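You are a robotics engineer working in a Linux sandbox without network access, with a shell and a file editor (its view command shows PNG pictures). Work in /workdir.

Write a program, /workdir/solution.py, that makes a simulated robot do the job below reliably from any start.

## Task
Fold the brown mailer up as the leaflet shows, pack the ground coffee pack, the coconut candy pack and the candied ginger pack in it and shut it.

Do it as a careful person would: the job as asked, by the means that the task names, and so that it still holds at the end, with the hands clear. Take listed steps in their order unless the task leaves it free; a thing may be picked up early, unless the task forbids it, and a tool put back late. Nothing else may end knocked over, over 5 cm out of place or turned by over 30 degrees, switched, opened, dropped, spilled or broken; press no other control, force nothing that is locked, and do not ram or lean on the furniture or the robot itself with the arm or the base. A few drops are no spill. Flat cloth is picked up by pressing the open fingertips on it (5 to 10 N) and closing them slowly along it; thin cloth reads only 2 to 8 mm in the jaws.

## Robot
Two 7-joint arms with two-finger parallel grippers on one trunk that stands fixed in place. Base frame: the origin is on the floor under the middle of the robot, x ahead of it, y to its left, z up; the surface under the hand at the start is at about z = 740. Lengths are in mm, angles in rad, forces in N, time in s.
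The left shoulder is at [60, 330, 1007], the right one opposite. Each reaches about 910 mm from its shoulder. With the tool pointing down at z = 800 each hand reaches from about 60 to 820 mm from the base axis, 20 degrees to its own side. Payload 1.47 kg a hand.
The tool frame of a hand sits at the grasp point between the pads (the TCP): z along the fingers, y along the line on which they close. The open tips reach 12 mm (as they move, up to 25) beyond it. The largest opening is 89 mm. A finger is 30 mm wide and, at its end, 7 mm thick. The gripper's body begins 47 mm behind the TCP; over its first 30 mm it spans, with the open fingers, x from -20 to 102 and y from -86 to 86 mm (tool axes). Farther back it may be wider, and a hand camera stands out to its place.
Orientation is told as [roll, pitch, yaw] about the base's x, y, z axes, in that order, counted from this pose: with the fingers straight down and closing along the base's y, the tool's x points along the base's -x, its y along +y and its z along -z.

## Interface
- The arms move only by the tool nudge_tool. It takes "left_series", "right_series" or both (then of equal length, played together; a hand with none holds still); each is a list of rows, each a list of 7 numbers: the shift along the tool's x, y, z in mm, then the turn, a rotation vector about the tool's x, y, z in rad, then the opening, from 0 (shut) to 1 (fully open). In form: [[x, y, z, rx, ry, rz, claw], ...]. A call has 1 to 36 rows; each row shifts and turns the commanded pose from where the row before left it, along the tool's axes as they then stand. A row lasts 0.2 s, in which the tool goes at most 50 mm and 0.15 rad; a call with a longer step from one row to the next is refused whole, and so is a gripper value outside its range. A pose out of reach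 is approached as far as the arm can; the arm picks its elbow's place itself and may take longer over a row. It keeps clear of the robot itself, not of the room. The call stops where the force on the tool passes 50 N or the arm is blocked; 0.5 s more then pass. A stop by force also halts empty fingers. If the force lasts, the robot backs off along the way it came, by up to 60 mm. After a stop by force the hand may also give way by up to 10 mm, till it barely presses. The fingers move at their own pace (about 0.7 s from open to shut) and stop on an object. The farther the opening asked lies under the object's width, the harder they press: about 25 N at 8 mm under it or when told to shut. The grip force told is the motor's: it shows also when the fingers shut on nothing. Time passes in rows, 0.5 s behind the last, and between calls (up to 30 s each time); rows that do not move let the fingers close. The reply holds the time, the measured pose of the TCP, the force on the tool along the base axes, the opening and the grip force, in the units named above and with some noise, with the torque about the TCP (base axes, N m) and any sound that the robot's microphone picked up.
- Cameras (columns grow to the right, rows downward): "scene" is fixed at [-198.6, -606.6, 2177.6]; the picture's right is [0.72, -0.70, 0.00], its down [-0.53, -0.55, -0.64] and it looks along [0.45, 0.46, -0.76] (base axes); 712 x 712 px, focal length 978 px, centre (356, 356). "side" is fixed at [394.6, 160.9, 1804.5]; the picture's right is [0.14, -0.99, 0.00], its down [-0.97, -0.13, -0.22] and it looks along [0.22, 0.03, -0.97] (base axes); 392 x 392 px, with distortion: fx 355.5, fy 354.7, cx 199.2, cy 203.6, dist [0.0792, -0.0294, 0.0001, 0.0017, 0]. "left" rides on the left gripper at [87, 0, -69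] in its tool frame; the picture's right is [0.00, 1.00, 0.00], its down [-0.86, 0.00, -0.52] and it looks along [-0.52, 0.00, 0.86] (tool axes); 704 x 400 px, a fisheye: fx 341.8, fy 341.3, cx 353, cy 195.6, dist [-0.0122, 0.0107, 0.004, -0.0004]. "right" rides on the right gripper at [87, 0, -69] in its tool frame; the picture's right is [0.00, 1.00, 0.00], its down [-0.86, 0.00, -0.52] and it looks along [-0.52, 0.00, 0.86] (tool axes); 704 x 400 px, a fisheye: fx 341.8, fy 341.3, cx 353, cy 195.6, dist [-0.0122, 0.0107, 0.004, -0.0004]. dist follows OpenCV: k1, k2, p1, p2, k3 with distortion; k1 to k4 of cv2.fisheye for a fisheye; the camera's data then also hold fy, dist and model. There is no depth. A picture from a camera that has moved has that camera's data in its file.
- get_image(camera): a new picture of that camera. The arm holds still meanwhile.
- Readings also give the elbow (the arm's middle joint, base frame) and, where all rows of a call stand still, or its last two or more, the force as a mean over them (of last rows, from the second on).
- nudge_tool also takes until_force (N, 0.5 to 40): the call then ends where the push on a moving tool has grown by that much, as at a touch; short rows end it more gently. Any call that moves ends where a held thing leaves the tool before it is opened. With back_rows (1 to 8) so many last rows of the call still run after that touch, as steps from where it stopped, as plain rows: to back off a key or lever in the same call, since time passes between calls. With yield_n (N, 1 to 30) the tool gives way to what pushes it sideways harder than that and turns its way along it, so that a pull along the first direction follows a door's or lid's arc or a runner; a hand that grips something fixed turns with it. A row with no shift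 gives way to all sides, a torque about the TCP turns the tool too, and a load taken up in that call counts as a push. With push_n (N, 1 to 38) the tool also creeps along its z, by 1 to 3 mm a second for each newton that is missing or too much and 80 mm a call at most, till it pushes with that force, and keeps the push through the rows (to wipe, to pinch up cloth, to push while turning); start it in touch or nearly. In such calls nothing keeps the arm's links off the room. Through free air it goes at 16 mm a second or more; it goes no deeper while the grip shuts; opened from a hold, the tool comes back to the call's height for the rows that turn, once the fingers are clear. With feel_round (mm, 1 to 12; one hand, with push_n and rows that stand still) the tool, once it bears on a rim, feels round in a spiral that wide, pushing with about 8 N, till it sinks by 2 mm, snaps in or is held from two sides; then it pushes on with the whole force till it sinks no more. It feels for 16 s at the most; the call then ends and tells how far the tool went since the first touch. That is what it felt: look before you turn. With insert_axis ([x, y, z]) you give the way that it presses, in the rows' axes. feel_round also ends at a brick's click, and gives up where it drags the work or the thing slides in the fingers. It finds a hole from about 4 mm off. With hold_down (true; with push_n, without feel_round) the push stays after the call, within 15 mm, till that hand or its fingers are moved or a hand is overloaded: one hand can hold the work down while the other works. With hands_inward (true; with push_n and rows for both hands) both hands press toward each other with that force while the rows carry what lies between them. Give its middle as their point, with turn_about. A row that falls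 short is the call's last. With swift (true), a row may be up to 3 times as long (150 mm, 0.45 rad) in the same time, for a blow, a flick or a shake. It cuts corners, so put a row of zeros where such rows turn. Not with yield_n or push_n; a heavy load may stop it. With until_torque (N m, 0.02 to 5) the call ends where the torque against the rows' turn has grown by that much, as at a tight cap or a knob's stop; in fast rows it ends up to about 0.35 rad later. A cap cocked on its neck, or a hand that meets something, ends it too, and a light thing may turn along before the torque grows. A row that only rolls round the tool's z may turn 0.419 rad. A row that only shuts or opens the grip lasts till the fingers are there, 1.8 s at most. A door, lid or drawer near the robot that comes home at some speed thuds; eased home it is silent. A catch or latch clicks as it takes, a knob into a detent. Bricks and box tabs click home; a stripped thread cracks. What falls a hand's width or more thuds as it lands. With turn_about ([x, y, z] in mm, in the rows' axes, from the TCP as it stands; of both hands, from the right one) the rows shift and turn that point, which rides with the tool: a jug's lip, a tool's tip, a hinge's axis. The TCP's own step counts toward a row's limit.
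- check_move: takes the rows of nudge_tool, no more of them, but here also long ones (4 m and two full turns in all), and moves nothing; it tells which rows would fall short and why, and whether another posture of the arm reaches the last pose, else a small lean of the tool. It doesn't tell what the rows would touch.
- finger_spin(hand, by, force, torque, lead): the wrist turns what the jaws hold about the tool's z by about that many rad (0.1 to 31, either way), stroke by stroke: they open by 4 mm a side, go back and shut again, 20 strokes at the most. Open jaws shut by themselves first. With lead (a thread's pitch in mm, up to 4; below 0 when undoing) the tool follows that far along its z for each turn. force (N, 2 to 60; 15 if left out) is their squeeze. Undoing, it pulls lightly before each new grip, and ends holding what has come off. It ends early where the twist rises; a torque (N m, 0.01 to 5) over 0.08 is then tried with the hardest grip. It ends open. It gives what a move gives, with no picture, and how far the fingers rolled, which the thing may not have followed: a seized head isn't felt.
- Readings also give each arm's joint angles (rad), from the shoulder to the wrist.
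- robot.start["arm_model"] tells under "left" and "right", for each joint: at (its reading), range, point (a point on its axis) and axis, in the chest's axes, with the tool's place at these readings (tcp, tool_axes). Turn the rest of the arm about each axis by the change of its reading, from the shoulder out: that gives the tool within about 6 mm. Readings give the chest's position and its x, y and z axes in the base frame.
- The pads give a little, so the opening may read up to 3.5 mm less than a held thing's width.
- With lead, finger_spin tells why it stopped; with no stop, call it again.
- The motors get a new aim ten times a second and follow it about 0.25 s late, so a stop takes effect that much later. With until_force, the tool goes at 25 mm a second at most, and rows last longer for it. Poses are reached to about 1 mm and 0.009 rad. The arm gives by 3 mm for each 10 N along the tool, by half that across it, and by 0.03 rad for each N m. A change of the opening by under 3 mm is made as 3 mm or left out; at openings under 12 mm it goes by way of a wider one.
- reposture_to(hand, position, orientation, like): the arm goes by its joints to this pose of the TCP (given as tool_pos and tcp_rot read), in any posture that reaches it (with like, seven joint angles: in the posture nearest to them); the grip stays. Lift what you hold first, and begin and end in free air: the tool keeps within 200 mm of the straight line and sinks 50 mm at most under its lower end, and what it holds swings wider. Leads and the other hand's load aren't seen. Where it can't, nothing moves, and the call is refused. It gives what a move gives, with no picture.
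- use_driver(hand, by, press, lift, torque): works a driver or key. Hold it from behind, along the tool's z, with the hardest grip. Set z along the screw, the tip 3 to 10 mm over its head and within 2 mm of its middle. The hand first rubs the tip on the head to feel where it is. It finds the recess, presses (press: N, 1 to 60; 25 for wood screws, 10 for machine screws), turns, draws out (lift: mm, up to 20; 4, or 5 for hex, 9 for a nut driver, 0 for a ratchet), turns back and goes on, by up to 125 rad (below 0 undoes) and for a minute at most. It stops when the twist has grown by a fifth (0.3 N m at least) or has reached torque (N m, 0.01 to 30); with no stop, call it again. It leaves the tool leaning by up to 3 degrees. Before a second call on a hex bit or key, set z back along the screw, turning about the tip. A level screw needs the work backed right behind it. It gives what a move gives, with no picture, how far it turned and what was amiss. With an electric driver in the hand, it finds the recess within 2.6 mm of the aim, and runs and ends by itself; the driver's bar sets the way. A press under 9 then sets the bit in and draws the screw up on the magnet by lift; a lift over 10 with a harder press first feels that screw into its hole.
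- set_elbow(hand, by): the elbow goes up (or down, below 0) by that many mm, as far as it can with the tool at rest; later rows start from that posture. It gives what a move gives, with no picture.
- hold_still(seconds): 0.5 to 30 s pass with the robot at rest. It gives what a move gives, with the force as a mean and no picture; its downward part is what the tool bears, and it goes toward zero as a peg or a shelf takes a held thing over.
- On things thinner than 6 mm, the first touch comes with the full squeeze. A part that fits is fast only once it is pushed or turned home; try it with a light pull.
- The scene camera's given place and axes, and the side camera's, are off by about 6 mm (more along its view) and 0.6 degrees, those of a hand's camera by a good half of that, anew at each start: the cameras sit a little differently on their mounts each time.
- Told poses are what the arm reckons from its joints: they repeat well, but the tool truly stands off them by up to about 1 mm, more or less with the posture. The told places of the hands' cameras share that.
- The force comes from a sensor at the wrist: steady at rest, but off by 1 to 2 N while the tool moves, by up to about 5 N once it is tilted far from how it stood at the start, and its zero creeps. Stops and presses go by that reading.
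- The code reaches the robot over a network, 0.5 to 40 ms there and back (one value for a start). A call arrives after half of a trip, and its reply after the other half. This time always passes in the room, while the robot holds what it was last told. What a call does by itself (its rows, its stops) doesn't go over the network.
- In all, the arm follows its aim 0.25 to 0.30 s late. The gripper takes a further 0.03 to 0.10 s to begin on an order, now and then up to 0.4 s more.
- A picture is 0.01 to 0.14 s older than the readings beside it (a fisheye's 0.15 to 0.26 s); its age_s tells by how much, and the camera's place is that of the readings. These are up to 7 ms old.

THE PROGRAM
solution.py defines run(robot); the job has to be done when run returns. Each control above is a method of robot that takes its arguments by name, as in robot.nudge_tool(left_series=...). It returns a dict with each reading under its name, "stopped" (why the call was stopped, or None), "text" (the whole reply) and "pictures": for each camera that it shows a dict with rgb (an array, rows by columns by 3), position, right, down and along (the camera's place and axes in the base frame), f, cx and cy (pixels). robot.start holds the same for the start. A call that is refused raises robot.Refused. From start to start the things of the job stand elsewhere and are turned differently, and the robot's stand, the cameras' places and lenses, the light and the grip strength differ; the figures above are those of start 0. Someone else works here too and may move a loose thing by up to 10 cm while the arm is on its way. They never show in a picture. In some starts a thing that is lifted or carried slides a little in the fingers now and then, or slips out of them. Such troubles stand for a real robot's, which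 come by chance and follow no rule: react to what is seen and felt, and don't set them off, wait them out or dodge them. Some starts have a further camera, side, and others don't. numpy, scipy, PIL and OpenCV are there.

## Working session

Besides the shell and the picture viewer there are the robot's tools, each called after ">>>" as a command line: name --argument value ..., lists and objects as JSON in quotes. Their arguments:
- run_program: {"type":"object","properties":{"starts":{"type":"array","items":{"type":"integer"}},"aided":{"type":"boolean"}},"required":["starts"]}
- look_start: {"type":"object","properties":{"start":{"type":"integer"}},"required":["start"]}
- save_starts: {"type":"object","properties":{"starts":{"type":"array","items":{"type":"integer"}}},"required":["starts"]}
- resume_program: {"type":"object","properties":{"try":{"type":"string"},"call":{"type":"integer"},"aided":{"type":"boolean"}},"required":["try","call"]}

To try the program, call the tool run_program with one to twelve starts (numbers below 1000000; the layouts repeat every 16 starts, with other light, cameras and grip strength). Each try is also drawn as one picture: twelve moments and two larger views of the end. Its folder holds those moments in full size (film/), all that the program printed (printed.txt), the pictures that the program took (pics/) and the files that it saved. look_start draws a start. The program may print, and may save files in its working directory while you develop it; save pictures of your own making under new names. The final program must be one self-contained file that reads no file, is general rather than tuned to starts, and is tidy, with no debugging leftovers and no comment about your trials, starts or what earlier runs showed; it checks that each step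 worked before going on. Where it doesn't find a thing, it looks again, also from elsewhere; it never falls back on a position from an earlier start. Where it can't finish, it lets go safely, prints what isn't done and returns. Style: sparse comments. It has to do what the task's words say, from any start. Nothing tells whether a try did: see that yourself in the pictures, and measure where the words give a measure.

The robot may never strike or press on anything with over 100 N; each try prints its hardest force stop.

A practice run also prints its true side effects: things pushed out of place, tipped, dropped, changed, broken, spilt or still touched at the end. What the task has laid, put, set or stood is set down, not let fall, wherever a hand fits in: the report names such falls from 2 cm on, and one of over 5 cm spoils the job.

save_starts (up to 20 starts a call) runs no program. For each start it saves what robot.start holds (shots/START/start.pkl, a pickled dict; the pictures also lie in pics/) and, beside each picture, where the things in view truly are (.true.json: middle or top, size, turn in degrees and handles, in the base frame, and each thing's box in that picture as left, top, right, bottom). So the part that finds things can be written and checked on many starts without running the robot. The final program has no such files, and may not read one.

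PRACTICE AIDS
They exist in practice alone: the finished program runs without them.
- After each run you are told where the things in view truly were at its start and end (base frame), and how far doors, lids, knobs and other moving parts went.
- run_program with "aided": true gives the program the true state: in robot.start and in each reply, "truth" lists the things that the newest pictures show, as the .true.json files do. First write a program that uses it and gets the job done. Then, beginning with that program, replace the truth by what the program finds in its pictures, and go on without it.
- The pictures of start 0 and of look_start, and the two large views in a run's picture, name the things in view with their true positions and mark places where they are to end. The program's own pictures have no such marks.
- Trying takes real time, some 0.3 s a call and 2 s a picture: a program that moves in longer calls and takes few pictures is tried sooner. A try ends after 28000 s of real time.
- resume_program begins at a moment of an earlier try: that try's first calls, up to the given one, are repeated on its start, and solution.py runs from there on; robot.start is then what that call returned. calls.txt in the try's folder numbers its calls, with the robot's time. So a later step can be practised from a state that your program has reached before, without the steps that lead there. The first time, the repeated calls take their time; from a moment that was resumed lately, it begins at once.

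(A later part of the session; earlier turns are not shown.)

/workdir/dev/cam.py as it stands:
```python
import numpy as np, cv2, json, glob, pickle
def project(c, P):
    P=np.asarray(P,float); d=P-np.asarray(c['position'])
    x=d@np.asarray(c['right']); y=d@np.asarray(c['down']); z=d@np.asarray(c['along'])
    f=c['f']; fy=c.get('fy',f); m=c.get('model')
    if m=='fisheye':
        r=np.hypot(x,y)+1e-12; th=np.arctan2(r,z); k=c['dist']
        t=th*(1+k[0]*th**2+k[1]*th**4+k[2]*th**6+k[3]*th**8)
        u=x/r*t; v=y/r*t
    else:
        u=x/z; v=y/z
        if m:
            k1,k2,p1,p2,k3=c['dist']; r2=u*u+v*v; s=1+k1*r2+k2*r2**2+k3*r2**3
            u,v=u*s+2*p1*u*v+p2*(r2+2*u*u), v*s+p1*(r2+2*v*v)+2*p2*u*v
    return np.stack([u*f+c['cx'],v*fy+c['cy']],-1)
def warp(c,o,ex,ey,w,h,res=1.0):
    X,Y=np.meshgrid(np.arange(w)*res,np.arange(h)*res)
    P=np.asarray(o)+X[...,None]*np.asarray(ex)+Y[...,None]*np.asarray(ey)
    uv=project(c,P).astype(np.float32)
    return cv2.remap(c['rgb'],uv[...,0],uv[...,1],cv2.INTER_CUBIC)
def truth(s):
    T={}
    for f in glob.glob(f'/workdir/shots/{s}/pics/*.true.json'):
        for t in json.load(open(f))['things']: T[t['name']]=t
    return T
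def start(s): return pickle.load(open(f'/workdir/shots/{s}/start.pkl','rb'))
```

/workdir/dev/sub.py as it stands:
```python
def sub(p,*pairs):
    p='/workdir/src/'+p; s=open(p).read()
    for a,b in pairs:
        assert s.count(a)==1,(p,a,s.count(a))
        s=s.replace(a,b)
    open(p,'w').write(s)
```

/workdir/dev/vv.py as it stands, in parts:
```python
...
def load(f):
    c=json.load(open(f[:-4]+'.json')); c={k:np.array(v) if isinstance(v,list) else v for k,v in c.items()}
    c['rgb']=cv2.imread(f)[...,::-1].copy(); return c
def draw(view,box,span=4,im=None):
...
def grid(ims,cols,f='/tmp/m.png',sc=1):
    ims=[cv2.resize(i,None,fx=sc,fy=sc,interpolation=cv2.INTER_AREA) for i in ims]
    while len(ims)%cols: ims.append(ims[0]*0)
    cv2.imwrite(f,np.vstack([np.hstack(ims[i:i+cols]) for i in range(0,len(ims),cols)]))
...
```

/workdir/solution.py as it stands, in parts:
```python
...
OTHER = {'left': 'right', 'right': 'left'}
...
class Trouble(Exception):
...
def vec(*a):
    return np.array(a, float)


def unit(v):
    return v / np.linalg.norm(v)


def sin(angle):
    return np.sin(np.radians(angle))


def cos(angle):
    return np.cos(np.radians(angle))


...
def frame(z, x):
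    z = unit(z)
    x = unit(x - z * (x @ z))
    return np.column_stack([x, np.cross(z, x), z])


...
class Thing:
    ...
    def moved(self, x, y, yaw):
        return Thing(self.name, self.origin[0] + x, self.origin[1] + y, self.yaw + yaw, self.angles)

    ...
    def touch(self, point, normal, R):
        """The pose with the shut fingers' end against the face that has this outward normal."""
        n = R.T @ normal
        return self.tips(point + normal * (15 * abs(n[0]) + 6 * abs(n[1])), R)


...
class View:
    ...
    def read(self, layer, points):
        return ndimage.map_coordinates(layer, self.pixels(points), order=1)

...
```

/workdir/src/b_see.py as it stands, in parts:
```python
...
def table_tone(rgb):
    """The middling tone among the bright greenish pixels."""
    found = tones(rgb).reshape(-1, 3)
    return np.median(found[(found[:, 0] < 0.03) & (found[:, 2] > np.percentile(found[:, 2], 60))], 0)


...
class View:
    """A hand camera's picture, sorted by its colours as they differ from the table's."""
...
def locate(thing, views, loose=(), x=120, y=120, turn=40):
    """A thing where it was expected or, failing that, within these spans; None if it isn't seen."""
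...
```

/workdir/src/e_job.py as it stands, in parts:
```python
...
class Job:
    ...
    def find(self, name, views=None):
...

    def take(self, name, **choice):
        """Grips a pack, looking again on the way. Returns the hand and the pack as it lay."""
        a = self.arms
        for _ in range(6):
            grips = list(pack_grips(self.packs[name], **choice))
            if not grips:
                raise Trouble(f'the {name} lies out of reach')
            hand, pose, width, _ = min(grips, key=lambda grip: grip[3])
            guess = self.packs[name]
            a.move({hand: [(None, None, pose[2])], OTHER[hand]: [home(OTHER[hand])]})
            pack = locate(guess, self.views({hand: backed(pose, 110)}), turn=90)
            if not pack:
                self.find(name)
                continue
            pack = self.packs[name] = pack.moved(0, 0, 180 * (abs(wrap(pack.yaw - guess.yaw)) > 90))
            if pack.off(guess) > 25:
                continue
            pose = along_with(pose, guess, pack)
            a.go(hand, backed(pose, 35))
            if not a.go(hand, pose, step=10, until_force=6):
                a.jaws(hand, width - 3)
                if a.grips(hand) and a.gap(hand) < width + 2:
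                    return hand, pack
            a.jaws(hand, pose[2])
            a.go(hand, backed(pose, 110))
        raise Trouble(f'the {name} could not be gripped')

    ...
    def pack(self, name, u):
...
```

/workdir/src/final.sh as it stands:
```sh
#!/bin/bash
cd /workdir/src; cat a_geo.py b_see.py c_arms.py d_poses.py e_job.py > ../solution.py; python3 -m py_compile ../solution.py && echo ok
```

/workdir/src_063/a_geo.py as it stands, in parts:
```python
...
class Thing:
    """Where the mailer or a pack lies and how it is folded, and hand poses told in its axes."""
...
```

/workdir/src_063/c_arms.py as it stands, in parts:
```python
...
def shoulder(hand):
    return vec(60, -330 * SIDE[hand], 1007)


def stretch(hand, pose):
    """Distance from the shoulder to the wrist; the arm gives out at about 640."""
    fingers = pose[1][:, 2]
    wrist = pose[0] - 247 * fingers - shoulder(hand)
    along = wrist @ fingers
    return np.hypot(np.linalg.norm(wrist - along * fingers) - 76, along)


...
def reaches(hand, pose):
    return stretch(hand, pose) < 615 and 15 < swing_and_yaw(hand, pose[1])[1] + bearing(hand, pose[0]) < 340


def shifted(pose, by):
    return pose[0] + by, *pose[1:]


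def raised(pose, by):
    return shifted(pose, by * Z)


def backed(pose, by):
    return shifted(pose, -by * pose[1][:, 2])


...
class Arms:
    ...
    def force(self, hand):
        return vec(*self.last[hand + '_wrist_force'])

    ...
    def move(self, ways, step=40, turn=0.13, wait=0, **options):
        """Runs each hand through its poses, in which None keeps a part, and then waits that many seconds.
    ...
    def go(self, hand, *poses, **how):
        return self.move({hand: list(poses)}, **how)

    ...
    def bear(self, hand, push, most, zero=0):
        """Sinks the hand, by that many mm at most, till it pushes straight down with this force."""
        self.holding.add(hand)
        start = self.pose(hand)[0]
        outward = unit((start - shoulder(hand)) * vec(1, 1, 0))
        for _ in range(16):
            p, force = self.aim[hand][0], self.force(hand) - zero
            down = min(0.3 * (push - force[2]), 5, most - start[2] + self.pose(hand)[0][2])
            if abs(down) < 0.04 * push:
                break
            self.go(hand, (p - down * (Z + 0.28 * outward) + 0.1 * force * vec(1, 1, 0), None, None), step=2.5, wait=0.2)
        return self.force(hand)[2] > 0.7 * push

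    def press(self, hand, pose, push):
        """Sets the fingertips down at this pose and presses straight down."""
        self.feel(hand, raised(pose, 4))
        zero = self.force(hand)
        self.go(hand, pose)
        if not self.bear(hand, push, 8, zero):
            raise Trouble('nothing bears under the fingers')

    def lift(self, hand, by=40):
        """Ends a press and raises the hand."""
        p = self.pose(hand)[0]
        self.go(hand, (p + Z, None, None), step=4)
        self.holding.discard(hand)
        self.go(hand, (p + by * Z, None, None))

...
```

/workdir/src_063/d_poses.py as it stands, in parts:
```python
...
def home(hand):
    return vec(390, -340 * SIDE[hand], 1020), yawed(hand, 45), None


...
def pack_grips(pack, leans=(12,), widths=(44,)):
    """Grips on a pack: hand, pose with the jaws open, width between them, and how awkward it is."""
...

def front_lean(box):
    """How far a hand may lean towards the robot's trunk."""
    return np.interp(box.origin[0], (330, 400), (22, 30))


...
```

View /workdir/runs/064_start1008/film.png

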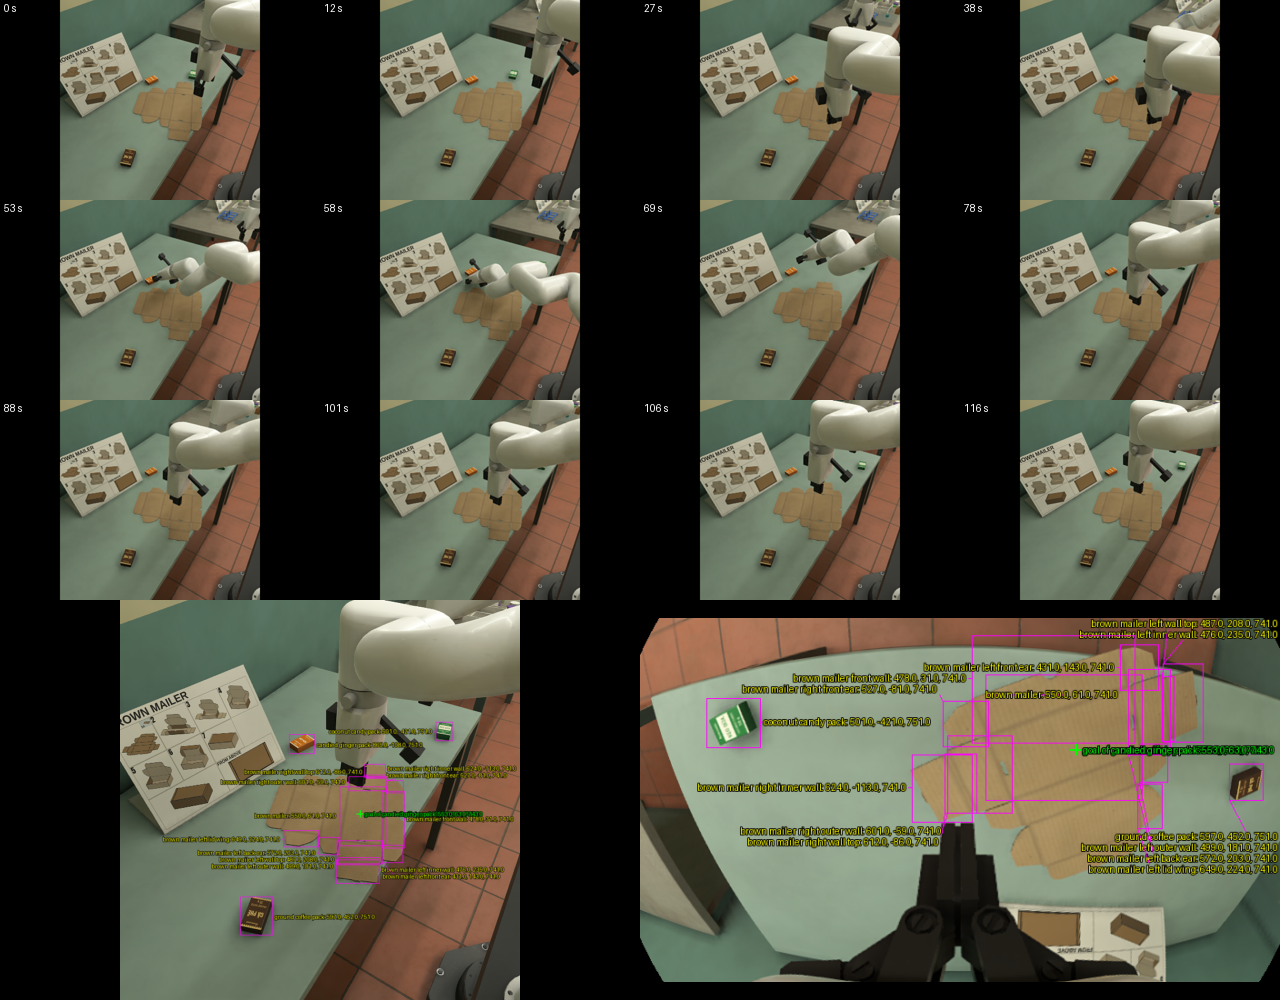

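```bash
cd /workdir/dev; cat > t5.py <<'EOF'
from vv import *
d='/workdir/runs/064_start1008/pics/'
tone=table_tone(load(d+'001_left.png')['rgb']); ims=[]
for n in ('040_left','050_left'):
    c=load(d+n+'.png'); v=View('left',c,tone,np.zeros(6))
    p=locate(Thing('ginger pack',812,-37,159),[v],turn=90); print(n,c['position'],p and (p.origin,p.yaw))
    im=draw(v,Thing('ginger pack',812,-37,159)); ims.append(im)
grid(ims,2,sc=0.9)
EOF
python3 t5.py
```

```text
040_left [725.   -5.6 948.3] (array([810.54, -39.33, 740.  ]), np.float64(158.8750212103101))
050_left [722.5  -2.  947.9] (array([ 865.02, -111.01,  740.  ]), np.float64(163.3624749937787))
```

View /tmp/m.png

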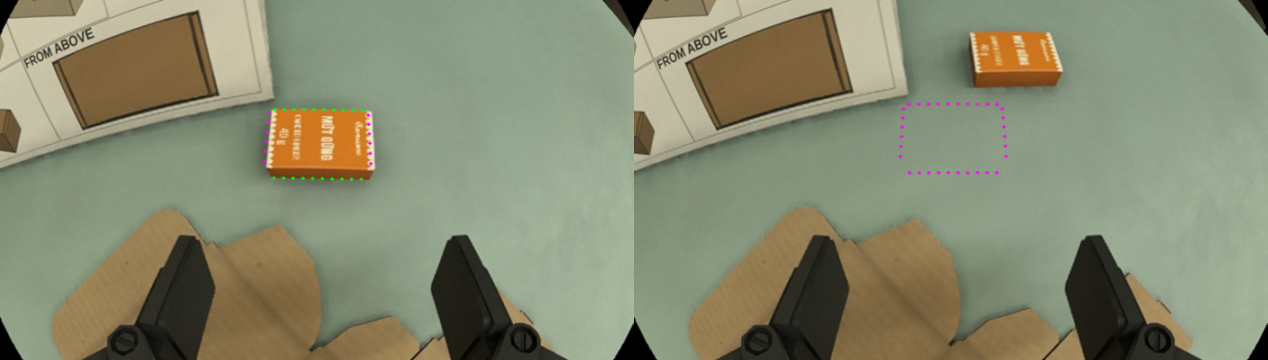

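```bash
cd /workdir/dev; cat > e1.py <<'EOF'
from sub import sub
sub('c_arms.py',("        return self.force(hand)[2] > 0.7 * push","        return (self.force(hand) - zero)[2] > 0.7 * push"))
sub('d_poses.py',("def front_lean(box):",'''def on_pack(pack):
    """The nearer hand, its pose with the shut fingers on the pack's top, and the direction in which it reaches."""
    hand = 'left' if pack.origin[1] > 0 else 'right'
    outward = unit((pack.origin - shoulder(hand)) * vec(1, 1, 0))
    ahead = pack.axes.T @ outward
    poses = [pack.touch(22 * Z - 5 * ahead, Z, frame(sin(lean) * ahead - cos(lean) * Z, Z)) for lean in (20, 40, 60)]
    return hand, min(poses, key=lambda pose: max(stretch(hand, pose), 580)), outward


def front_lean(box):'''))
sub('e_job.py',("""    def take(self, name, **choice):""",'''    def rake(self, name):
        """Drags a pack that is too far off to be gripped a little nearer."""
        a = self.arms
        hand, pose, outward = on_pack(self.packs[name])
        by = min(60, self.packs[name].origin[0] - self.edge - 60)
        if by < 15 or stretch(hand, pose) > 638:
            raise Trouble(f'the {name} lies out of reach')
        a.move({hand: [backed(raised(pose, 40), 110), raised(pose, 25)], OTHER[hand]: [home(OTHER[hand])]})
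        with suppress(Trouble):
            a.press(hand, pose, 7)
            a.go(hand, shifted(a.aim[hand], -by * outward), step=8)
        a.lift(hand, 40)
        a.go(hand, backed(raised(a.aim[hand], 80), 110))
        self.find(name)

    def take(self, name, **choice):'''),
("""            if not grips:
                raise Trouble(f'the {name} lies out of reach')
""","""            if not grips:
                self.rake(name)
                continue
"""))
EOF
python3 e1.py; ../src/final.sh; cat > t4.py <<'EOF'
G={}
exec(open('/workdir/solution.py').read(),G); globals().update(G)
W=dict(leans=(12, 25, 35, -25, -35, -50), widths=(44, 70))
def rakes(p,edge,**c):
    for n in range(5):
        if any(pack_grips(p,**c)): return n
        h,pose,o=on_pack(p); by=min(60,p.origin[0]-edge-60)
        if by<15 or stretch(h,pose)>638: return 9
        p=p.moved(*-by*o[:2],0)
    return 9
for label,c,edge,xs in (('wide',W,480,range(760,961,40)),('narrow',{},531,range(570,811,40)),('narrow',{},229,range(270,471,50))):
    print(label,edge,'share needing a rake / failing')
    for x in xs:
        row=[]
        for y in (0,-100,-200,-330,-430,-520,-620):
            r=np.array([rakes(Thing('ginger pack',x,y,t),edge,**c) for t in range(0,180,12)])
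            row.append(f'{(r>0).mean()*100:3.0f}/{(r==9).mean()*100:<3.0f}')
        print(x,' '.join(row))
EOF
python3 t4.py
```

```text
ok
wide 480 share needing a rake / failing
760   0/0     0/0     0/0     0/0     0/0     0/0     0/0  
800   0/0     0/0     0/0     0/0     0/0     0/0     0/0  
840   7/0     7/0     0/0     0/0     0/0     0/0    33/0  
880 100/0    80/0    27/0    13/0    20/0    53/0   100/0  
920 100/100 100/0   100/0   100/0   100/0   100/0   100/100
960 100/100 100/100 100/100 100/100 100/100 100/100 100/100
narrow 531 share needing a rake / failing
570   0/0     0/0     0/0     0/0     0/0     0/0     0/0  
610   0/0     0/0     0/0     0/0     0/0     0/0    40/27 
650   0/0    20/0    20/0     0/0    13/0    33/0    47/13 
690  13/0    27/0    27/0    33/0    40/0    47/0    67/0  
730 100/0    53/0    33/0    33/0    40/0    60/0    80/0  
770 100/0   100/0    67/0    67/0    73/0    87/0   100/0  
810 100/0   100/0   100/0   100/0   100/0   100/0   100/0  
narrow 229 share needing a rake / failing
270   0/0     0/0     0/0     0/0     0/0     0/0     0/0  
320   0/0     0/0     0/0     0/0     0/0     0/0     0/0  
370   0/0     0/0     0/0     0/0     0/0     0/0     0/0  
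420   0/0     0/0     0/0     0/0     0/0     0/0     0/0  
470   0/0     0/0     0/0     0/0     0/0     0/0     0/0  
```

```bash
cd /workdir && ls && cat src/mk.sh src/final.sh && wc -l src/*.py solution.py && cat src/e_job.py
```

```text
__pycache__
dev
final_v1.py
pics
runs
shots
solution.py
src
src_063
start0
#!/bin/bash
# mk.sh 'USE_TRUTH=3; CHATTY=2'
cd /workdir/src; cat a_geo.py b_see.py c_arms.py d_poses.py e_job.py z_dev.py > ../solution.py
sed -i 's/^    locate.share = share/    SHARE[0] = share/; s/locate\.share/SHARE[0]/' ../solution.py
echo "SHARE = [0]; USE_TRUTH = 0; CHATTY = 1; SAVE = True; RESUME = None; UNTIL = None; RETRY = True; $1" >> ../solution.py
python3 -m py_compile ../solution.py && echo ok
#!/bin/bash
cd /workdir/src; cat a_geo.py b_see.py c_arms.py d_poses.py e_job.py > ../solution.py; python3 -m py_compile ../solution.py && echo ok
   166 src/a_geo.py
   174 src/b_see.py
   227 src/c_arms.py
   184 src/d_poses.py
   523 src/e_job.py
   176 src/z_dev.py
  1274 solution.py
  2724 total


# ---------------------------------------------------------------- the job

def sweep(first, last, step):
    return np.linspace(first, last, 1 + int(np.ceil(abs(last - first) / step)))


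class Job:
    def __init__(self, robot):
        self.arms = Arms(robot)
        self.tones = {hand: table_tone(self.arms.picture(hand)['rgb']) for hand in SIDE}
        self.mounts = {hand: np.zeros(6) for hand in SIDE}
        self.box, self.edge, self.packs = Thing('mailer', 560, 0, 0), None, {}
        self.seen, self.fitted = [], {}

    def views(self, poses):
        """Pictures from these poses, or from as near as the hands come."""
        a, ways = self.arms, {hand: [pose] for hand, pose in poses.items()}
        with suppress(Trouble):
            a.move(ways)
        for hand, joints in itertools.product(poses, (ELBOW_UP, ELBOW_OUT, ELBOW_UP)):
            if a.aim[hand][0][2] > 950 and a.twisted(hand):
                a.posture(hand, joints)
        with suppress(Trouble):
            a.move(ways)
        return [View(hand, a.picture(hand), self.tones[hand], self.mounts[hand]) for hand in poses]

    def overview(self, x):
        """Pictures of the whole table, first looking ahead and then to the sides."""
        return [view for place, yaw in (((max(x - 150, 300), 200, 1080), 0), ((x, 230, 1050), 90))
                for view in self.views({hand: (vec(1, -s, 1) * place, yawed(hand, yaw), 0) for hand, s in SIDE.items()})]

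    def survey(self):
        guess = locate(self.box, self.views(dict.fromkeys(SIDE, STAY)), (), 300, 300, 180) or self.box
        for back in (30, 150, -90):
            views = self.overview(np.clip(guess.origin[0] - back, 330, 620))
            box = locate(guess, views, (), 300, 300, 180)
            if box:
                break
        else:
            raise Trouble('the blank is not to be seen')
        self.box = fit(box, views, (), self.mounts)[0]
        self.edge = table_edge(views[2:])
        for name in PACKS:
            self.find(name, views)

    def find(self, name, views=None):
        for ahead in (130, 200, 60):
            pack = locate(Thing(name, self.edge + 220, 0, 0), views or self.overview(self.edge + ahead), (), 200, 560, 90)
            if pack:
                self.packs[name] = pack
                return
            views = None
        raise Trouble(f'the {name} is not to be seen')

    def calibrate(self):
        """Finds how the cameras sit, from the flat blank seen with each hand turned three ways."""
        box = self.look()
        views = []
        for point, lean, camera in ((vec(150, -60, 230), 0, -Y), (vec(150, 130, 210), 25, Y), (vec(130, 40, 220), 0, X)):
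            views += self.views({hand: box.tips(point * vec(s, 1, 1), leaning(0, lean, camera * vec(s, 1, 1)))
                                 for hand, s in SIDE.items()})
        self.box = fit(box, views, (), self.mounts)[0]

    def look(self, hands=SIDE):
        """Finds the mailer again with the hands that are free."""
        loose = {name: 3 if angle == 90 else 8 if angle else 2 for name, angle in self.box.angles.items() if name != 'base'}
        x, y = self.box.faces().mean(0)[:2]
        for back, apart, z in ((110, 170, 980), (150, 240, 1080)):
            self.seen = self.views({hand: (vec(max(x - back, 240), np.clip(y - SIDE[hand] * apart, -270, 270), z), DOWN, 0)
                                    for hand in hands if hand not in self.arms.holding})
            box = locate(self.box, self.seen, loose)
            if box:
                self.box, self.fitted = box.folded(self.box.angles), box.angles
                return self.box
        raise Trouble('the mailer is not to be seen')

    def confirm(self, slack=7):
        """Looks whether the mailer is where it was taken hold of."""
        before = self.box
        if self.look().off(before) > slack:
            raise Trouble('the mailer has shifted')
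        return self.box

    def expect(self, angles, slack):
        """Looks whether these folds have taken."""
        self.box = self.box.folded(angles)
        self.look()
        for name, angle in angles.items():
            seen = min(bend(self.box, name, self.seen), self.fitted[name])
            if seen < angle - slack:
                self.box = self.box.folded({name: seen})
                raise Trouble(f'the {name} stands at {seen:.0f} degrees only')

    # Packs

    def rake(self, name):
        """Drags a pack that is too far off to be gripped a little nearer."""
        a = self.arms
        hand, pose, outward = on_pack(self.packs[name])
        by = min(60, self.packs[name].origin[0] - self.edge - 60)
        if by < 15 or stretch(hand, pose) > 638:
            raise Trouble(f'the {name} lies out of reach')
        a.move({hand: [backed(raised(pose, 40), 110), raised(pose, 25)], OTHER[hand]: [home(OTHER[hand])]})
        with suppress(Trouble):
            a.press(hand, pose, 7)
            a.go(hand, shifted(a.aim[hand], -by * outward), step=8)
        a.lift(hand, 40)
        a.go(hand, backed(raised(a.aim[hand], 80), 110))
        self.find(name)

    def take(self, name, **choice):
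        """Grips a pack, looking again on the way. Returns the hand and the pack as it lay."""
        a = self.arms
        for _ in range(6):
            grips = list(pack_grips(self.packs[name], **choice))
            if not grips:
                self.rake(name)
                continue
            hand, pose, width, _ = min(grips, key=lambda grip: grip[3])
            guess = self.packs[name]
            a.move({hand: [(None, None, pose[2])], OTHER[hand]: [home(OTHER[hand])]})
            pack = locate(guess, self.views({hand: backed(pose, 110)}), turn=90)
            if not pack:
                self.find(name)
                continue
            pack = self.packs[name] = pack.moved(0, 0, 180 * (abs(wrap(pack.yaw - guess.yaw)) > 90))
            if pack.off(guess) > 25:
                continue
            pose = along_with(pose, guess, pack)
            a.go(hand, backed(pose, 35))
            if not a.go(hand, pose, step=10, until_force=6):
                a.jaws(hand, width - 3)
                if a.grips(hand) and a.gap(hand) < width + 2:
                    return hand, pack
            a.jaws(hand, pose[2])
            a.go(hand, backed(pose, 110))
        raise Trouble(f'the {name} could not be gripped')

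    def set_down(self, hand, pose):
        """Sets a pack on the table and leaves it. Returns whether it was still in the jaws."""
        a = self.arms
        a.go(hand, raised(pose, 27), raised(pose, 12), step=25)
        a.go(hand, raised(pose, -2), step=2, until_force=3)
        held = a.grips(hand)
        a.release(hand, min(a.gap(hand) + 20, JAWS), 110)
        return held

    def park(self, name):
        """Sets a pack aside if it lies in the way or is hard to reach."""
        a, pack = self.arms, self.packs[name]
        middle = self.box.at(55 * Y)[1]
        if min(abs(pack.origin[1] - middle), abs(pack.origin[1])) > 300 and any(pack_grips(pack)):
            return
        hand, pack = self.take(name, leans=(12, 25, 35, -25, -35, -50), widths=(44, 70))
        y = np.clip(310 - SIDE[hand] * middle, 420, 460)
        spots = [vec(self.edge + x, -SIDE[hand] * (y + out), TABLE) for out, x in itertools.product((0, 100), (70, 170))]
        others = [self.packs[other].origin for other in PACKS if other != name]
        spot = max(spots, key=lambda spot: min(99, *(np.linalg.norm(spot - other) for other in others)))
        grip = a.aim[hand]
        a.go(hand, raised(grip, 27), step=25)
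        held = self.set_down(hand, shifted(grip, spot - pack.origin))
        self.packs[name] = pack.moved(*(spot - pack.origin)[:2], 0)
        if not held:
            self.find(name)
            raise Trouble(f'the {name} slipped')

    def pack(self, name, u):
        a = self.arms
        hand, _ = self.take(name)
        grip = a.aim[hand]

        def holding(*point):
            return *self.box.tips(vec(*point), leaning(0, 12), 44)[:2], None

        beside = holding(SIDE[hand] * 240, -10, 40)
        try:
            a.go(hand, raised(grip, 27), beside, step=30)
            self.look([OTHER[hand]])
            if not a.grips(hand):
                a.go(hand, raised(beside, 150))
                self.find(name)
                raise Trouble(f'the {name} slipped')
            end, over = holding(u, 3, 13), holding(0.85 * u, 3, 13)
            a.go(hand, raised(beside, 45), backed(over, 72), backed(over, 62), step=25)
            if not a.go(hand, backed(over, 12), raised(end, 10), step=10, until_force=6):
                a.go(hand, raised(end, -3), step=2, until_force=3)
            if a.pose(hand)[0][2] > end[0][2] + 12:
                raise Trouble(f'the {name} did not go in')
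        except Trouble:
            if a.grips(hand):
                a.go(hand, backed(a.aim[hand], beside[0][2] + 45 - a.aim[hand][0][2]), raised(beside, 45), step=25)
                self.set_down(hand, grip)
            raise
        held = a.grips(hand)
        a.jaws(hand, 48)
        a.go(hand, raised(end, 18), backed(over, 40), backed(over, 110), step=20)
        self.look()
        self.packs[name] = Thing(name, *self.box.at(vec(u, 3, 0))[:2], self.box.yaw)
        if not held and coloured(self.packs[name], self.seen) < 0.6:
            self.find(name)
            raise Trouble(f'the {name} slipped')

    # Holding and moving the mailer

    def slide_to_edge(self):
        """Drags the blank till its front wall overhangs the table's edge, as far as the robot's stand leaves room."""
        a, front = self.arms, max(self.edge - 45, 209)
        for _ in range(12):
            box = self.look()
            turn, shift = wrap(-90 - box.yaw), vec(front + 160, 0, TABLE) - box.at(55 * Y)
            if abs(turn) < 4 and abs(box.at(vec(35, -105, 0))[0] - front) < 6 and abs(shift[1]) < 45:
                return
            shift[1] -= np.clip(shift[1], -25, 25)
            ways, goal = stroke(box, shift, turn, self.edge)
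            a.move({hand: [raised(way[0], 140), raised(way[0], 30)] for hand, way in ways.items()})
            for hand, way in ways.items():
                a.press(hand, way[0], 10)
            a.move({hand: [shifted(pose, a.aim[hand][0] - way[0][0]) for pose in way[1:]] for hand, way in ways.items()}, step=12)
            self.box = goal.folded(self.box.angles)
            for hand in SIDE:
                a.lift(hand, 140)
        raise Trouble('the blank could not be brought to the edge')

    def hold_down(self, u, v, R=leaning(-20, 0, -X), gap=0, push=25):
        """The left hand presses a flat panel on the table."""
        pose = self.box.tips(vec(u, v, 3 + 15 * abs(R[2, 0]) + (gap / 2 + 6) * abs(R[2, 1])), R, gap)
        self.arms.go('left', raised(pose, 110), raised(pose, 30))
        self.arms.press('left', pose, push)
        return self.confirm()

    def pinch(self, hand, point, R, gap, push, most, above=110):
        """Grips a wall from above and holds the mailer down by it."""
        a, pose = self.arms, (*self.box.tips(point, R, 6)[:2], gap)
        a.go(hand, backed(pose, above), backed(pose, min(above, 42)))
        a.feel(hand, pose)
        a.jaws(hand, 0)
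        if a.gap(hand) < 1.5:
            raise Trouble('the jaws missed the wall')
        a.bear(hand, push, most)

    def hold_side(self, hand):
        self.pinch(hand, vec(SIDE[hand] * 99.5, -15, 34), leaning(0, 20), 28, 5, 4)
        return self.confirm()

    def hold_ears(self, hand):
        """Grips two ears by their tips and drags them down, which stands the long walls upright, a degree to the mm.
        A first go brings both walls to the same lean."""
        a, tips = self.arms, vec(SIDE[hand] * 100, 3.5, 25)
        self.pinch(hand, tips + 2 * Z, leaning(0, 10), 40, 30, 14)
        a.release(hand, 30, 15)
        self.pinch(hand, tips, leaning(0, 10), 30, 30, 7, 5)
        a.go(hand, (*a.pose(hand), None), step=3)
        self.box = self.box.folded({name: 90 for name in MAILER if 'front' in name or 'back' in name})
        self.confirm()

    def place(self, holder):
        """The mailer where the free hand works on it best: the left elbow has to keep off the shelf on the wall."""
        return Thing('mailer', np.clip(self.edge + 110, 495, 630), -50 * (holder == 'right'), -90, self.box.angles)

    def centre(self, holder):
        """Slides the mailer to its place with the hand that holds it."""
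        place = self.place(holder)
        if self.box.off(place) > 20:
            self.arms.go(holder, along_with(self.arms.aim[holder], self.box, place), step=10, turn=0.05)
            self.box = place
            self.confirm(12)
        return self.box

    def hold_rim(self):
        """Presses on the left wall's top, just clear of the wing. A nudge first brings the wall to a known place."""
        a, box, R = self.arms, self.box, leaning(-65, 0, Y)
        aside = box.tips(vec(-125, 8, 42), R)
        a.go('left', shifted(aside, 130 * Z - 70 * box.axes[:, 0]), raised(aside, 30))
        a.feel('left', aside, box.tips(vec(-110, 8, 42), R))
        a.go('left', box.tips(vec(-101.5, 8, 42), R), step=2, wait=0.2)
        pushed = (a.pose('left')[0] - box.tips(vec(-106.5, 8, 42), R)[0]) @ box.axes[:, 0]
        box = self.box = box.moved(*pushed * box.axes[:2, 0], 0)
        a.go('left', *(box.tips(vec(*point), R) for point in ((-115, 8, 42), (-115, -10, 72), (-95.5, -10, 72))), step=12)
        a.press('left', box.tips(vec(-95.5, -10, 61), R), 20)
        return self.confirm()

    # Folding. The card springs back, so each crease is bent well past its angle and held there a while.

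    def reach_under_front(self):
        """Lowers the right hand's fingers past the front wall's edge, and returns that pose."""
        room = np.clip(self.box.at(vec(35, -105, 0))[0] - 199, 4, 20)
        pose = flank(self.box, vec(35, -105 - room, 0))
        self.arms.go('right', raised(backed(pose, 40), 90), backed(pose, 40))
        self.arms.feel('right', pose)
        return pose

    def bend_back(self, first, most, seconds):
        a, box = self.arms, self.box
        aside, clear = 55 * box.axes[:, 0], box.tips(vec(240, 20, 140), leaning(35, 0, Y))
        a.go('right', clear, shifted(round_back(box, first), aside + 60 * Z), shifted(round_back(box, first), aside))
        a.go('right', *(round_back(box, t) for t in sweep(first, most, 4.5)), step=12, wait=seconds)
        a.go('right', *(round_back(box, t) for t in sweep(most, 0.45 * most, 4.5)),
             shifted(round_back(box, 0.45 * most), aside), step=14)
        a.go('right', clear)

    def start_back(self):
        """Lifts the base about the back crease, so that the back wall will stand off the table, and bends that on."""
        a = self.arms
        self.slide_to_edge()
        if self.box.angles['back'] < 20:
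            box = self.hold_down(-15, 78)
            way_in = self.reach_under_front()
            a.go('right', *(under_front(box, t) for t in sweep(0, 65, 5)), step=10, wait=2)
            a.go('right', *(under_front(box, t) for t in sweep(60, 0, 5)), way_in, backed(way_in, 40), step=15)
            a.go('right', raised(backed(way_in, 40), 110), home('right'))
            a.lift('left', 70)
            self.box = box.folded({'back': 30})
        self.hold_down(-15, -25, leaning(-10, 25, -X))
        self.bend_back(15, 110, 2)
        a.lift('left', 70)
        self.expect({'back': 55}, 15)

    def fold_front(self):
        a = self.arms
        self.slide_to_edge()
        box = self.hold_down(-15, 10)
        self.reach_under_front()
        a.go('right', *(round_front(box, t) for t in sweep(0, 146, 10)), step=6, wait=7)
        a.go('right', *(round_front(box, t) for t in sweep(130, 60, 10)), step=8)
        a.go('right', raised(a.aim['right'], 80), home('right'))
        a.lift('left', 90)
        self.expect({'front': 82}, 15)

    def fold_back(self):
        self.hold_down(-185, 0, gap=76, push=30)
        self.bend_back(45, 146, 7)
        self.arms.lift('left', 120)
        self.expect({'back': 80}, 12)

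    def fold_ears(self, hand):
        a, s, holder = self.arms, SIDE[hand], OTHER[hand]
        a.go(holder, self.box.tips(vec(-s * 140, -55, 150), leaning(camera=-s * X), 34))
        self.pinch(holder, vec(-s * 65, -53, 20), leaning(camera=-s * X), 34, 4, 2)
        self.confirm()
        box = self.centre(holder)
        aside = shifted(round_back_ear(box, s, -18), 50 * s * box.axes[:, 0])
        a.posture(hand, ELBOW_OUT)
        a.go(hand, raised(aside, 100), aside)
        a.go(hand, *(round_back_ear(box, s, t) for t in sweep(-15, 160, 10)), step=8, wait=2)
        a.go(hand, *(round_back_ear(box, s, t) for t in sweep(160, 60, 10)), box.tips(vec(s * 150, 0, 80), leaning(s * 20)), step=12)
        a.go(hand, raised(round_front_ear(box, s, -25), 66), round_front_ear(box, s, -25))
        a.go(hand, *(round_front_ear(box, s, t) for t in sweep(-25, 160, 10)), step=8, wait=2)
        a.go(hand, *(round_front_ear(box, s, t) for t in sweep(160, 60, 10)), box.tips(vec(s * 160, -30, 90), leaning()), step=12)
        a.release(holder, by=130)
        self.expect({hand + ' front ear': 88, hand + ' back ear': 86, 'back': 74}, 20)

    def roll_side(self, hand):
        """Raises the outer wall over the ears, rolls the inner one down behind them and presses its tab home."""
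        a, s, holder = self.arms, SIDE[hand], OTHER[hand]
        if self.box.angles[holder + ' outer']:
            self.hold_side(holder)
        else:
            self.hold_ears(holder)
        box = self.centre(holder)
        a.posture(hand, ELBOW_OUT)
        if box.angles[hand + ' outer']:
            around = pinching_side(box, s, 64, 42, 142)
            a.go(hand, raised(around, 110), raised(around, 40))
            a.feel(hand, around)
            a.go(hand, pinching_side(box, s, 64, 47), pinching_side(box, s, 40, 47), step=4, wait=0.4)
        else:
            self.curl_side(hand)
        clicks = a.clicks
        a.go(hand, pinching_side(box, s, 36, 26), pinching_side(box, s, 33, 17), step=3, wait=0.4)
        a.go(hand, *(pinching_side(box, s, gap, 18) for gap in (28, 22, 18)), step=8, wait=0.4)
        a.go(hand, wringing_side(box, s, 5, 22), step=3, wait=0.8)
        a.go(hand, wringing_side(box, s, 14, 16), step=2, turn=0.03)
        a.bear(hand, 25, 7)
        a.release(hand, 34)
        top = box.tips(vec(s * 98.5, 0, 60), leaning(0, 12))
        a.go(hand, raised(top, 15), wait=0.4)
        a.press(hand, top, 22)
        for push in (30, 38):
            if a.clicks == clicks:
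                a.bear(hand, push, 8)
        a.lift(hand, 30)
        if a.clicks == clicks:
            raise Trouble('the tab did not click')
        self.box = box.folded({hand + ' outer': 90, hand + ' top': 90, hand + ' inner': 90})
        a.release(holder)
        self.expect({hand + ' outer': 90}, 15)

    def curl_side(self, hand):
        """Raises the outer wall from below and tips the inner one over it, ending with the jaws astride both."""
        a, s, box = self.arms, SIDE[hand], self.box
        level, below = a.aim[OTHER[hand]], raising_side(box, s, 18)
        aside = shifted(below, 30 * s * box.axes[:, 0])
        a.go(hand, raised(aside, 100), raised(aside, 25))
        a.feel(hand, aside)
        # The holder tips the mailer up to let the finger under.
        a.go(OTHER[hand], swung(level, box.at(-103 * s * X), box.axes[:, 1], -9 * s), turn=0.02, wait=0.4)
        a.go(hand, below, step=8)
        a.go(OTHER[hand], level, turn=0.02)
        a.go(hand, *(raising_side(box, s, t) for t in sweep(18, 90, 6)), step=10)
        a.go(hand, *(tipping_side(box, s, t, 18) for t in sweep(0, 105, 5)), step=8, wait=3)
        a.go(hand, tipping_side(box, s, 90, 18), tipping_side(box, s, 88, 36),
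             *(rolling_side(box, s, 90, gap) for gap in sweep(0, 60, 10)), step=4)
        a.go(hand, *(rolling_side(box, s, t, np.interp(t, (115, 130, 140), (60, 46, 38))) for t in sweep(95, 140, 5)), step=8)
        self.box = box.folded({hand + ' outer': 52, hand + ' top': 53, hand + ' inner': 62})

    def straighten(self):
        if self.box.off(self.place('left')) > 30:
            self.hold_side('left')
            self.centre('left')
            self.arms.release('left')

    def fold_wing(self, hand):
        a, s = self.arms, SIDE[hand]
        box = self.hold_side(OTHER[hand])
        aside = shifted(round_wing(box, s, -20), 40 * s * box.axes[:, 0])
        a.posture(hand, ELBOW_OUT)
        a.go(hand, raised(aside, 40), aside)
        for first in (-20, 60):
            a.go(hand, *(round_wing(box, s, t) for t in sweep(first, 170, 10)), step=8, wait=2)
            a.go(hand, *(round_wing(box, s, t) for t in sweep(170, 60, 10)), step=8)
        a.go(hand, box.tips(vec(s * 160, -20, 150), leaning(s * 20, 10)), step=12)
        a.release(OTHER[hand], 28)
        self.expect({hand + ' wing': 94}, 7)

    def crease_tuck(self):
        a = self.arms
        box = self.hold_side('left')
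        a.posture('right', ELBOW_OUT)
        a.go('right', shifted(on_tuck(box, 0, 0, 40, 90), 100 * box.axes[:, 0]), on_tuck(box, 0, 0, 40, 80))
        a.feel('right', on_tuck(box, 0, 0, 40))
        a.jaws('right', 0)
        a.go('right', *(on_tuck(box, -t / 5.1, t, 0) for t in sweep(0, 112, 7)), step=10, wait=7)
        a.go('right', *(on_tuck(box, t / 2 - 22, 112 - t, 0) for t in sweep(0, 45, 5)), step=10)
        a.jaws('right', 30)
        a.go('right', on_tuck(box, 0, 67, 30, 75), step=15)
        a.go('right', box.tips(vec(140, -50, 230), leaning(20, camera=-X)))
        a.release('left', 28)
        self.expect({'tuck': 64}, 20)

    def tuck_in(self):
        """Tips the lid and squeezes the tuck flap under it, till it hangs behind the front wall."""
        a = self.arms
        box = self.hold_rim()
        first = box.angles['lid'] - 12
        a.posture('right', ELBOW_OUT)
        a.go('right', box.tips(vec(170, -40, 240), leaning(camera=X), 75), raised(behind_lid(box, first), 70))
        zero = a.force('right')

        def work(*poses, **how):
            if a.force('left')[2] < 8:
                raise Trouble('the holding hand has slipped')
            a.go('right', *poses, **how)
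            if np.linalg.norm(a.force('right') - zero) > 12:
                raise Trouble('the lid jams')

        work(behind_lid(box, first), step=20)
        work(*(behind_lid(box, t) for t in sweep(first, 52, 5)), step=8)
        work(astride(box, 52, 60, 82), step=4, wait=0.6)
        for state in ((52, 80, 74), (52, 95, 66), (52, 105, 60), (53, 114, 56), (61, 114, 54), (68, 110, 53)):
            work(astride(box, *state), step=3, turn=0.04, wait=0.2)
        a.go('right', pushing_lid(box, 71, 12), step=3, turn=0.04)
        a.lift('left', 10)
        a.go('left', backed(a.aim['left'], 60))
        a.go('right', *(pushing_lid(box, z, lean) for z, lean in ((62, 7), (55, 0), (52, 0))), step=3, turn=0.04, wait=0.4)
        if a.grips('right') or np.linalg.norm(a.force('right') - zero) > 20:
            raise Trouble('the lid jams')
        a.go('right', raised(a.aim['right'], 15), step=3)
        a.go('right', box.tips(vec(60, -20, 150), leaning(camera=X), 49))

    def shut(self):
        a = self.arms
        if self.box.angles['lid'] < 65:
            self.straighten()
            self.tuck_in()
            self.expect({'lid': 90, 'tuck': 90}, 20)
        top = self.box.tips(vec(0, -25, 56), leaning(camera=X))
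        a.go('right', raised(top, 130), raised(top, 40))
        a.press('right', top, 10)
        short = a.pose('right')[0][2] - top[0][2]
        a.lift('right', 130)
        if short > 3:
            raise Trouble('the lid does not go home')
        self.expect({'lid': 90}, 10)

    def steps(self):
        return [
            ('find the things', self.survey),
            *((f'set the {name} aside', self.park, name) for name in PACKS),
            ('bring the blank to the edge', self.slide_to_edge),
            ('set up the cameras', self.calibrate),
            ('crease the back wall', self.start_back),
            ('fold the front wall', self.fold_front),
            ('fold the back wall', self.fold_back),
            *((f'fold the {hand} ears', self.fold_ears, hand) for hand in SIDE),
            *((f'fold the {hand} side', self.roll_side, hand) for hand in SIDE),
            ('set the mailer straight', self.straighten),
            *((f'put the {name} in', self.pack, name, u) for name, u in zip(PACKS, (-57, 57, 0))),
            *((f'fold the {hand} wing', self.fold_wing, hand) for hand in SIDE),
            ('crease the tuck flap', self.crease_tuck),
            ('shut the lid', self.shut),
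        ]

    def manage(self, name, step, *details):
        for attempt in range(5):
            try:
                if attempt and self.edge:
                    self.look()
                step(*details)
                return True
            except Trouble as trouble:
                print(f'Trying to {name}: {trouble}')
                self.arms.back_off()
        return False


def run(robot):
    job = Job(robot)
    left = job.steps()
    while left and job.manage(*left[0]):
        left.pop(0)
    print('Not done: ' + ', '.join(step[0] for step in left) if left else 'The mailer is packed and shut.')
```

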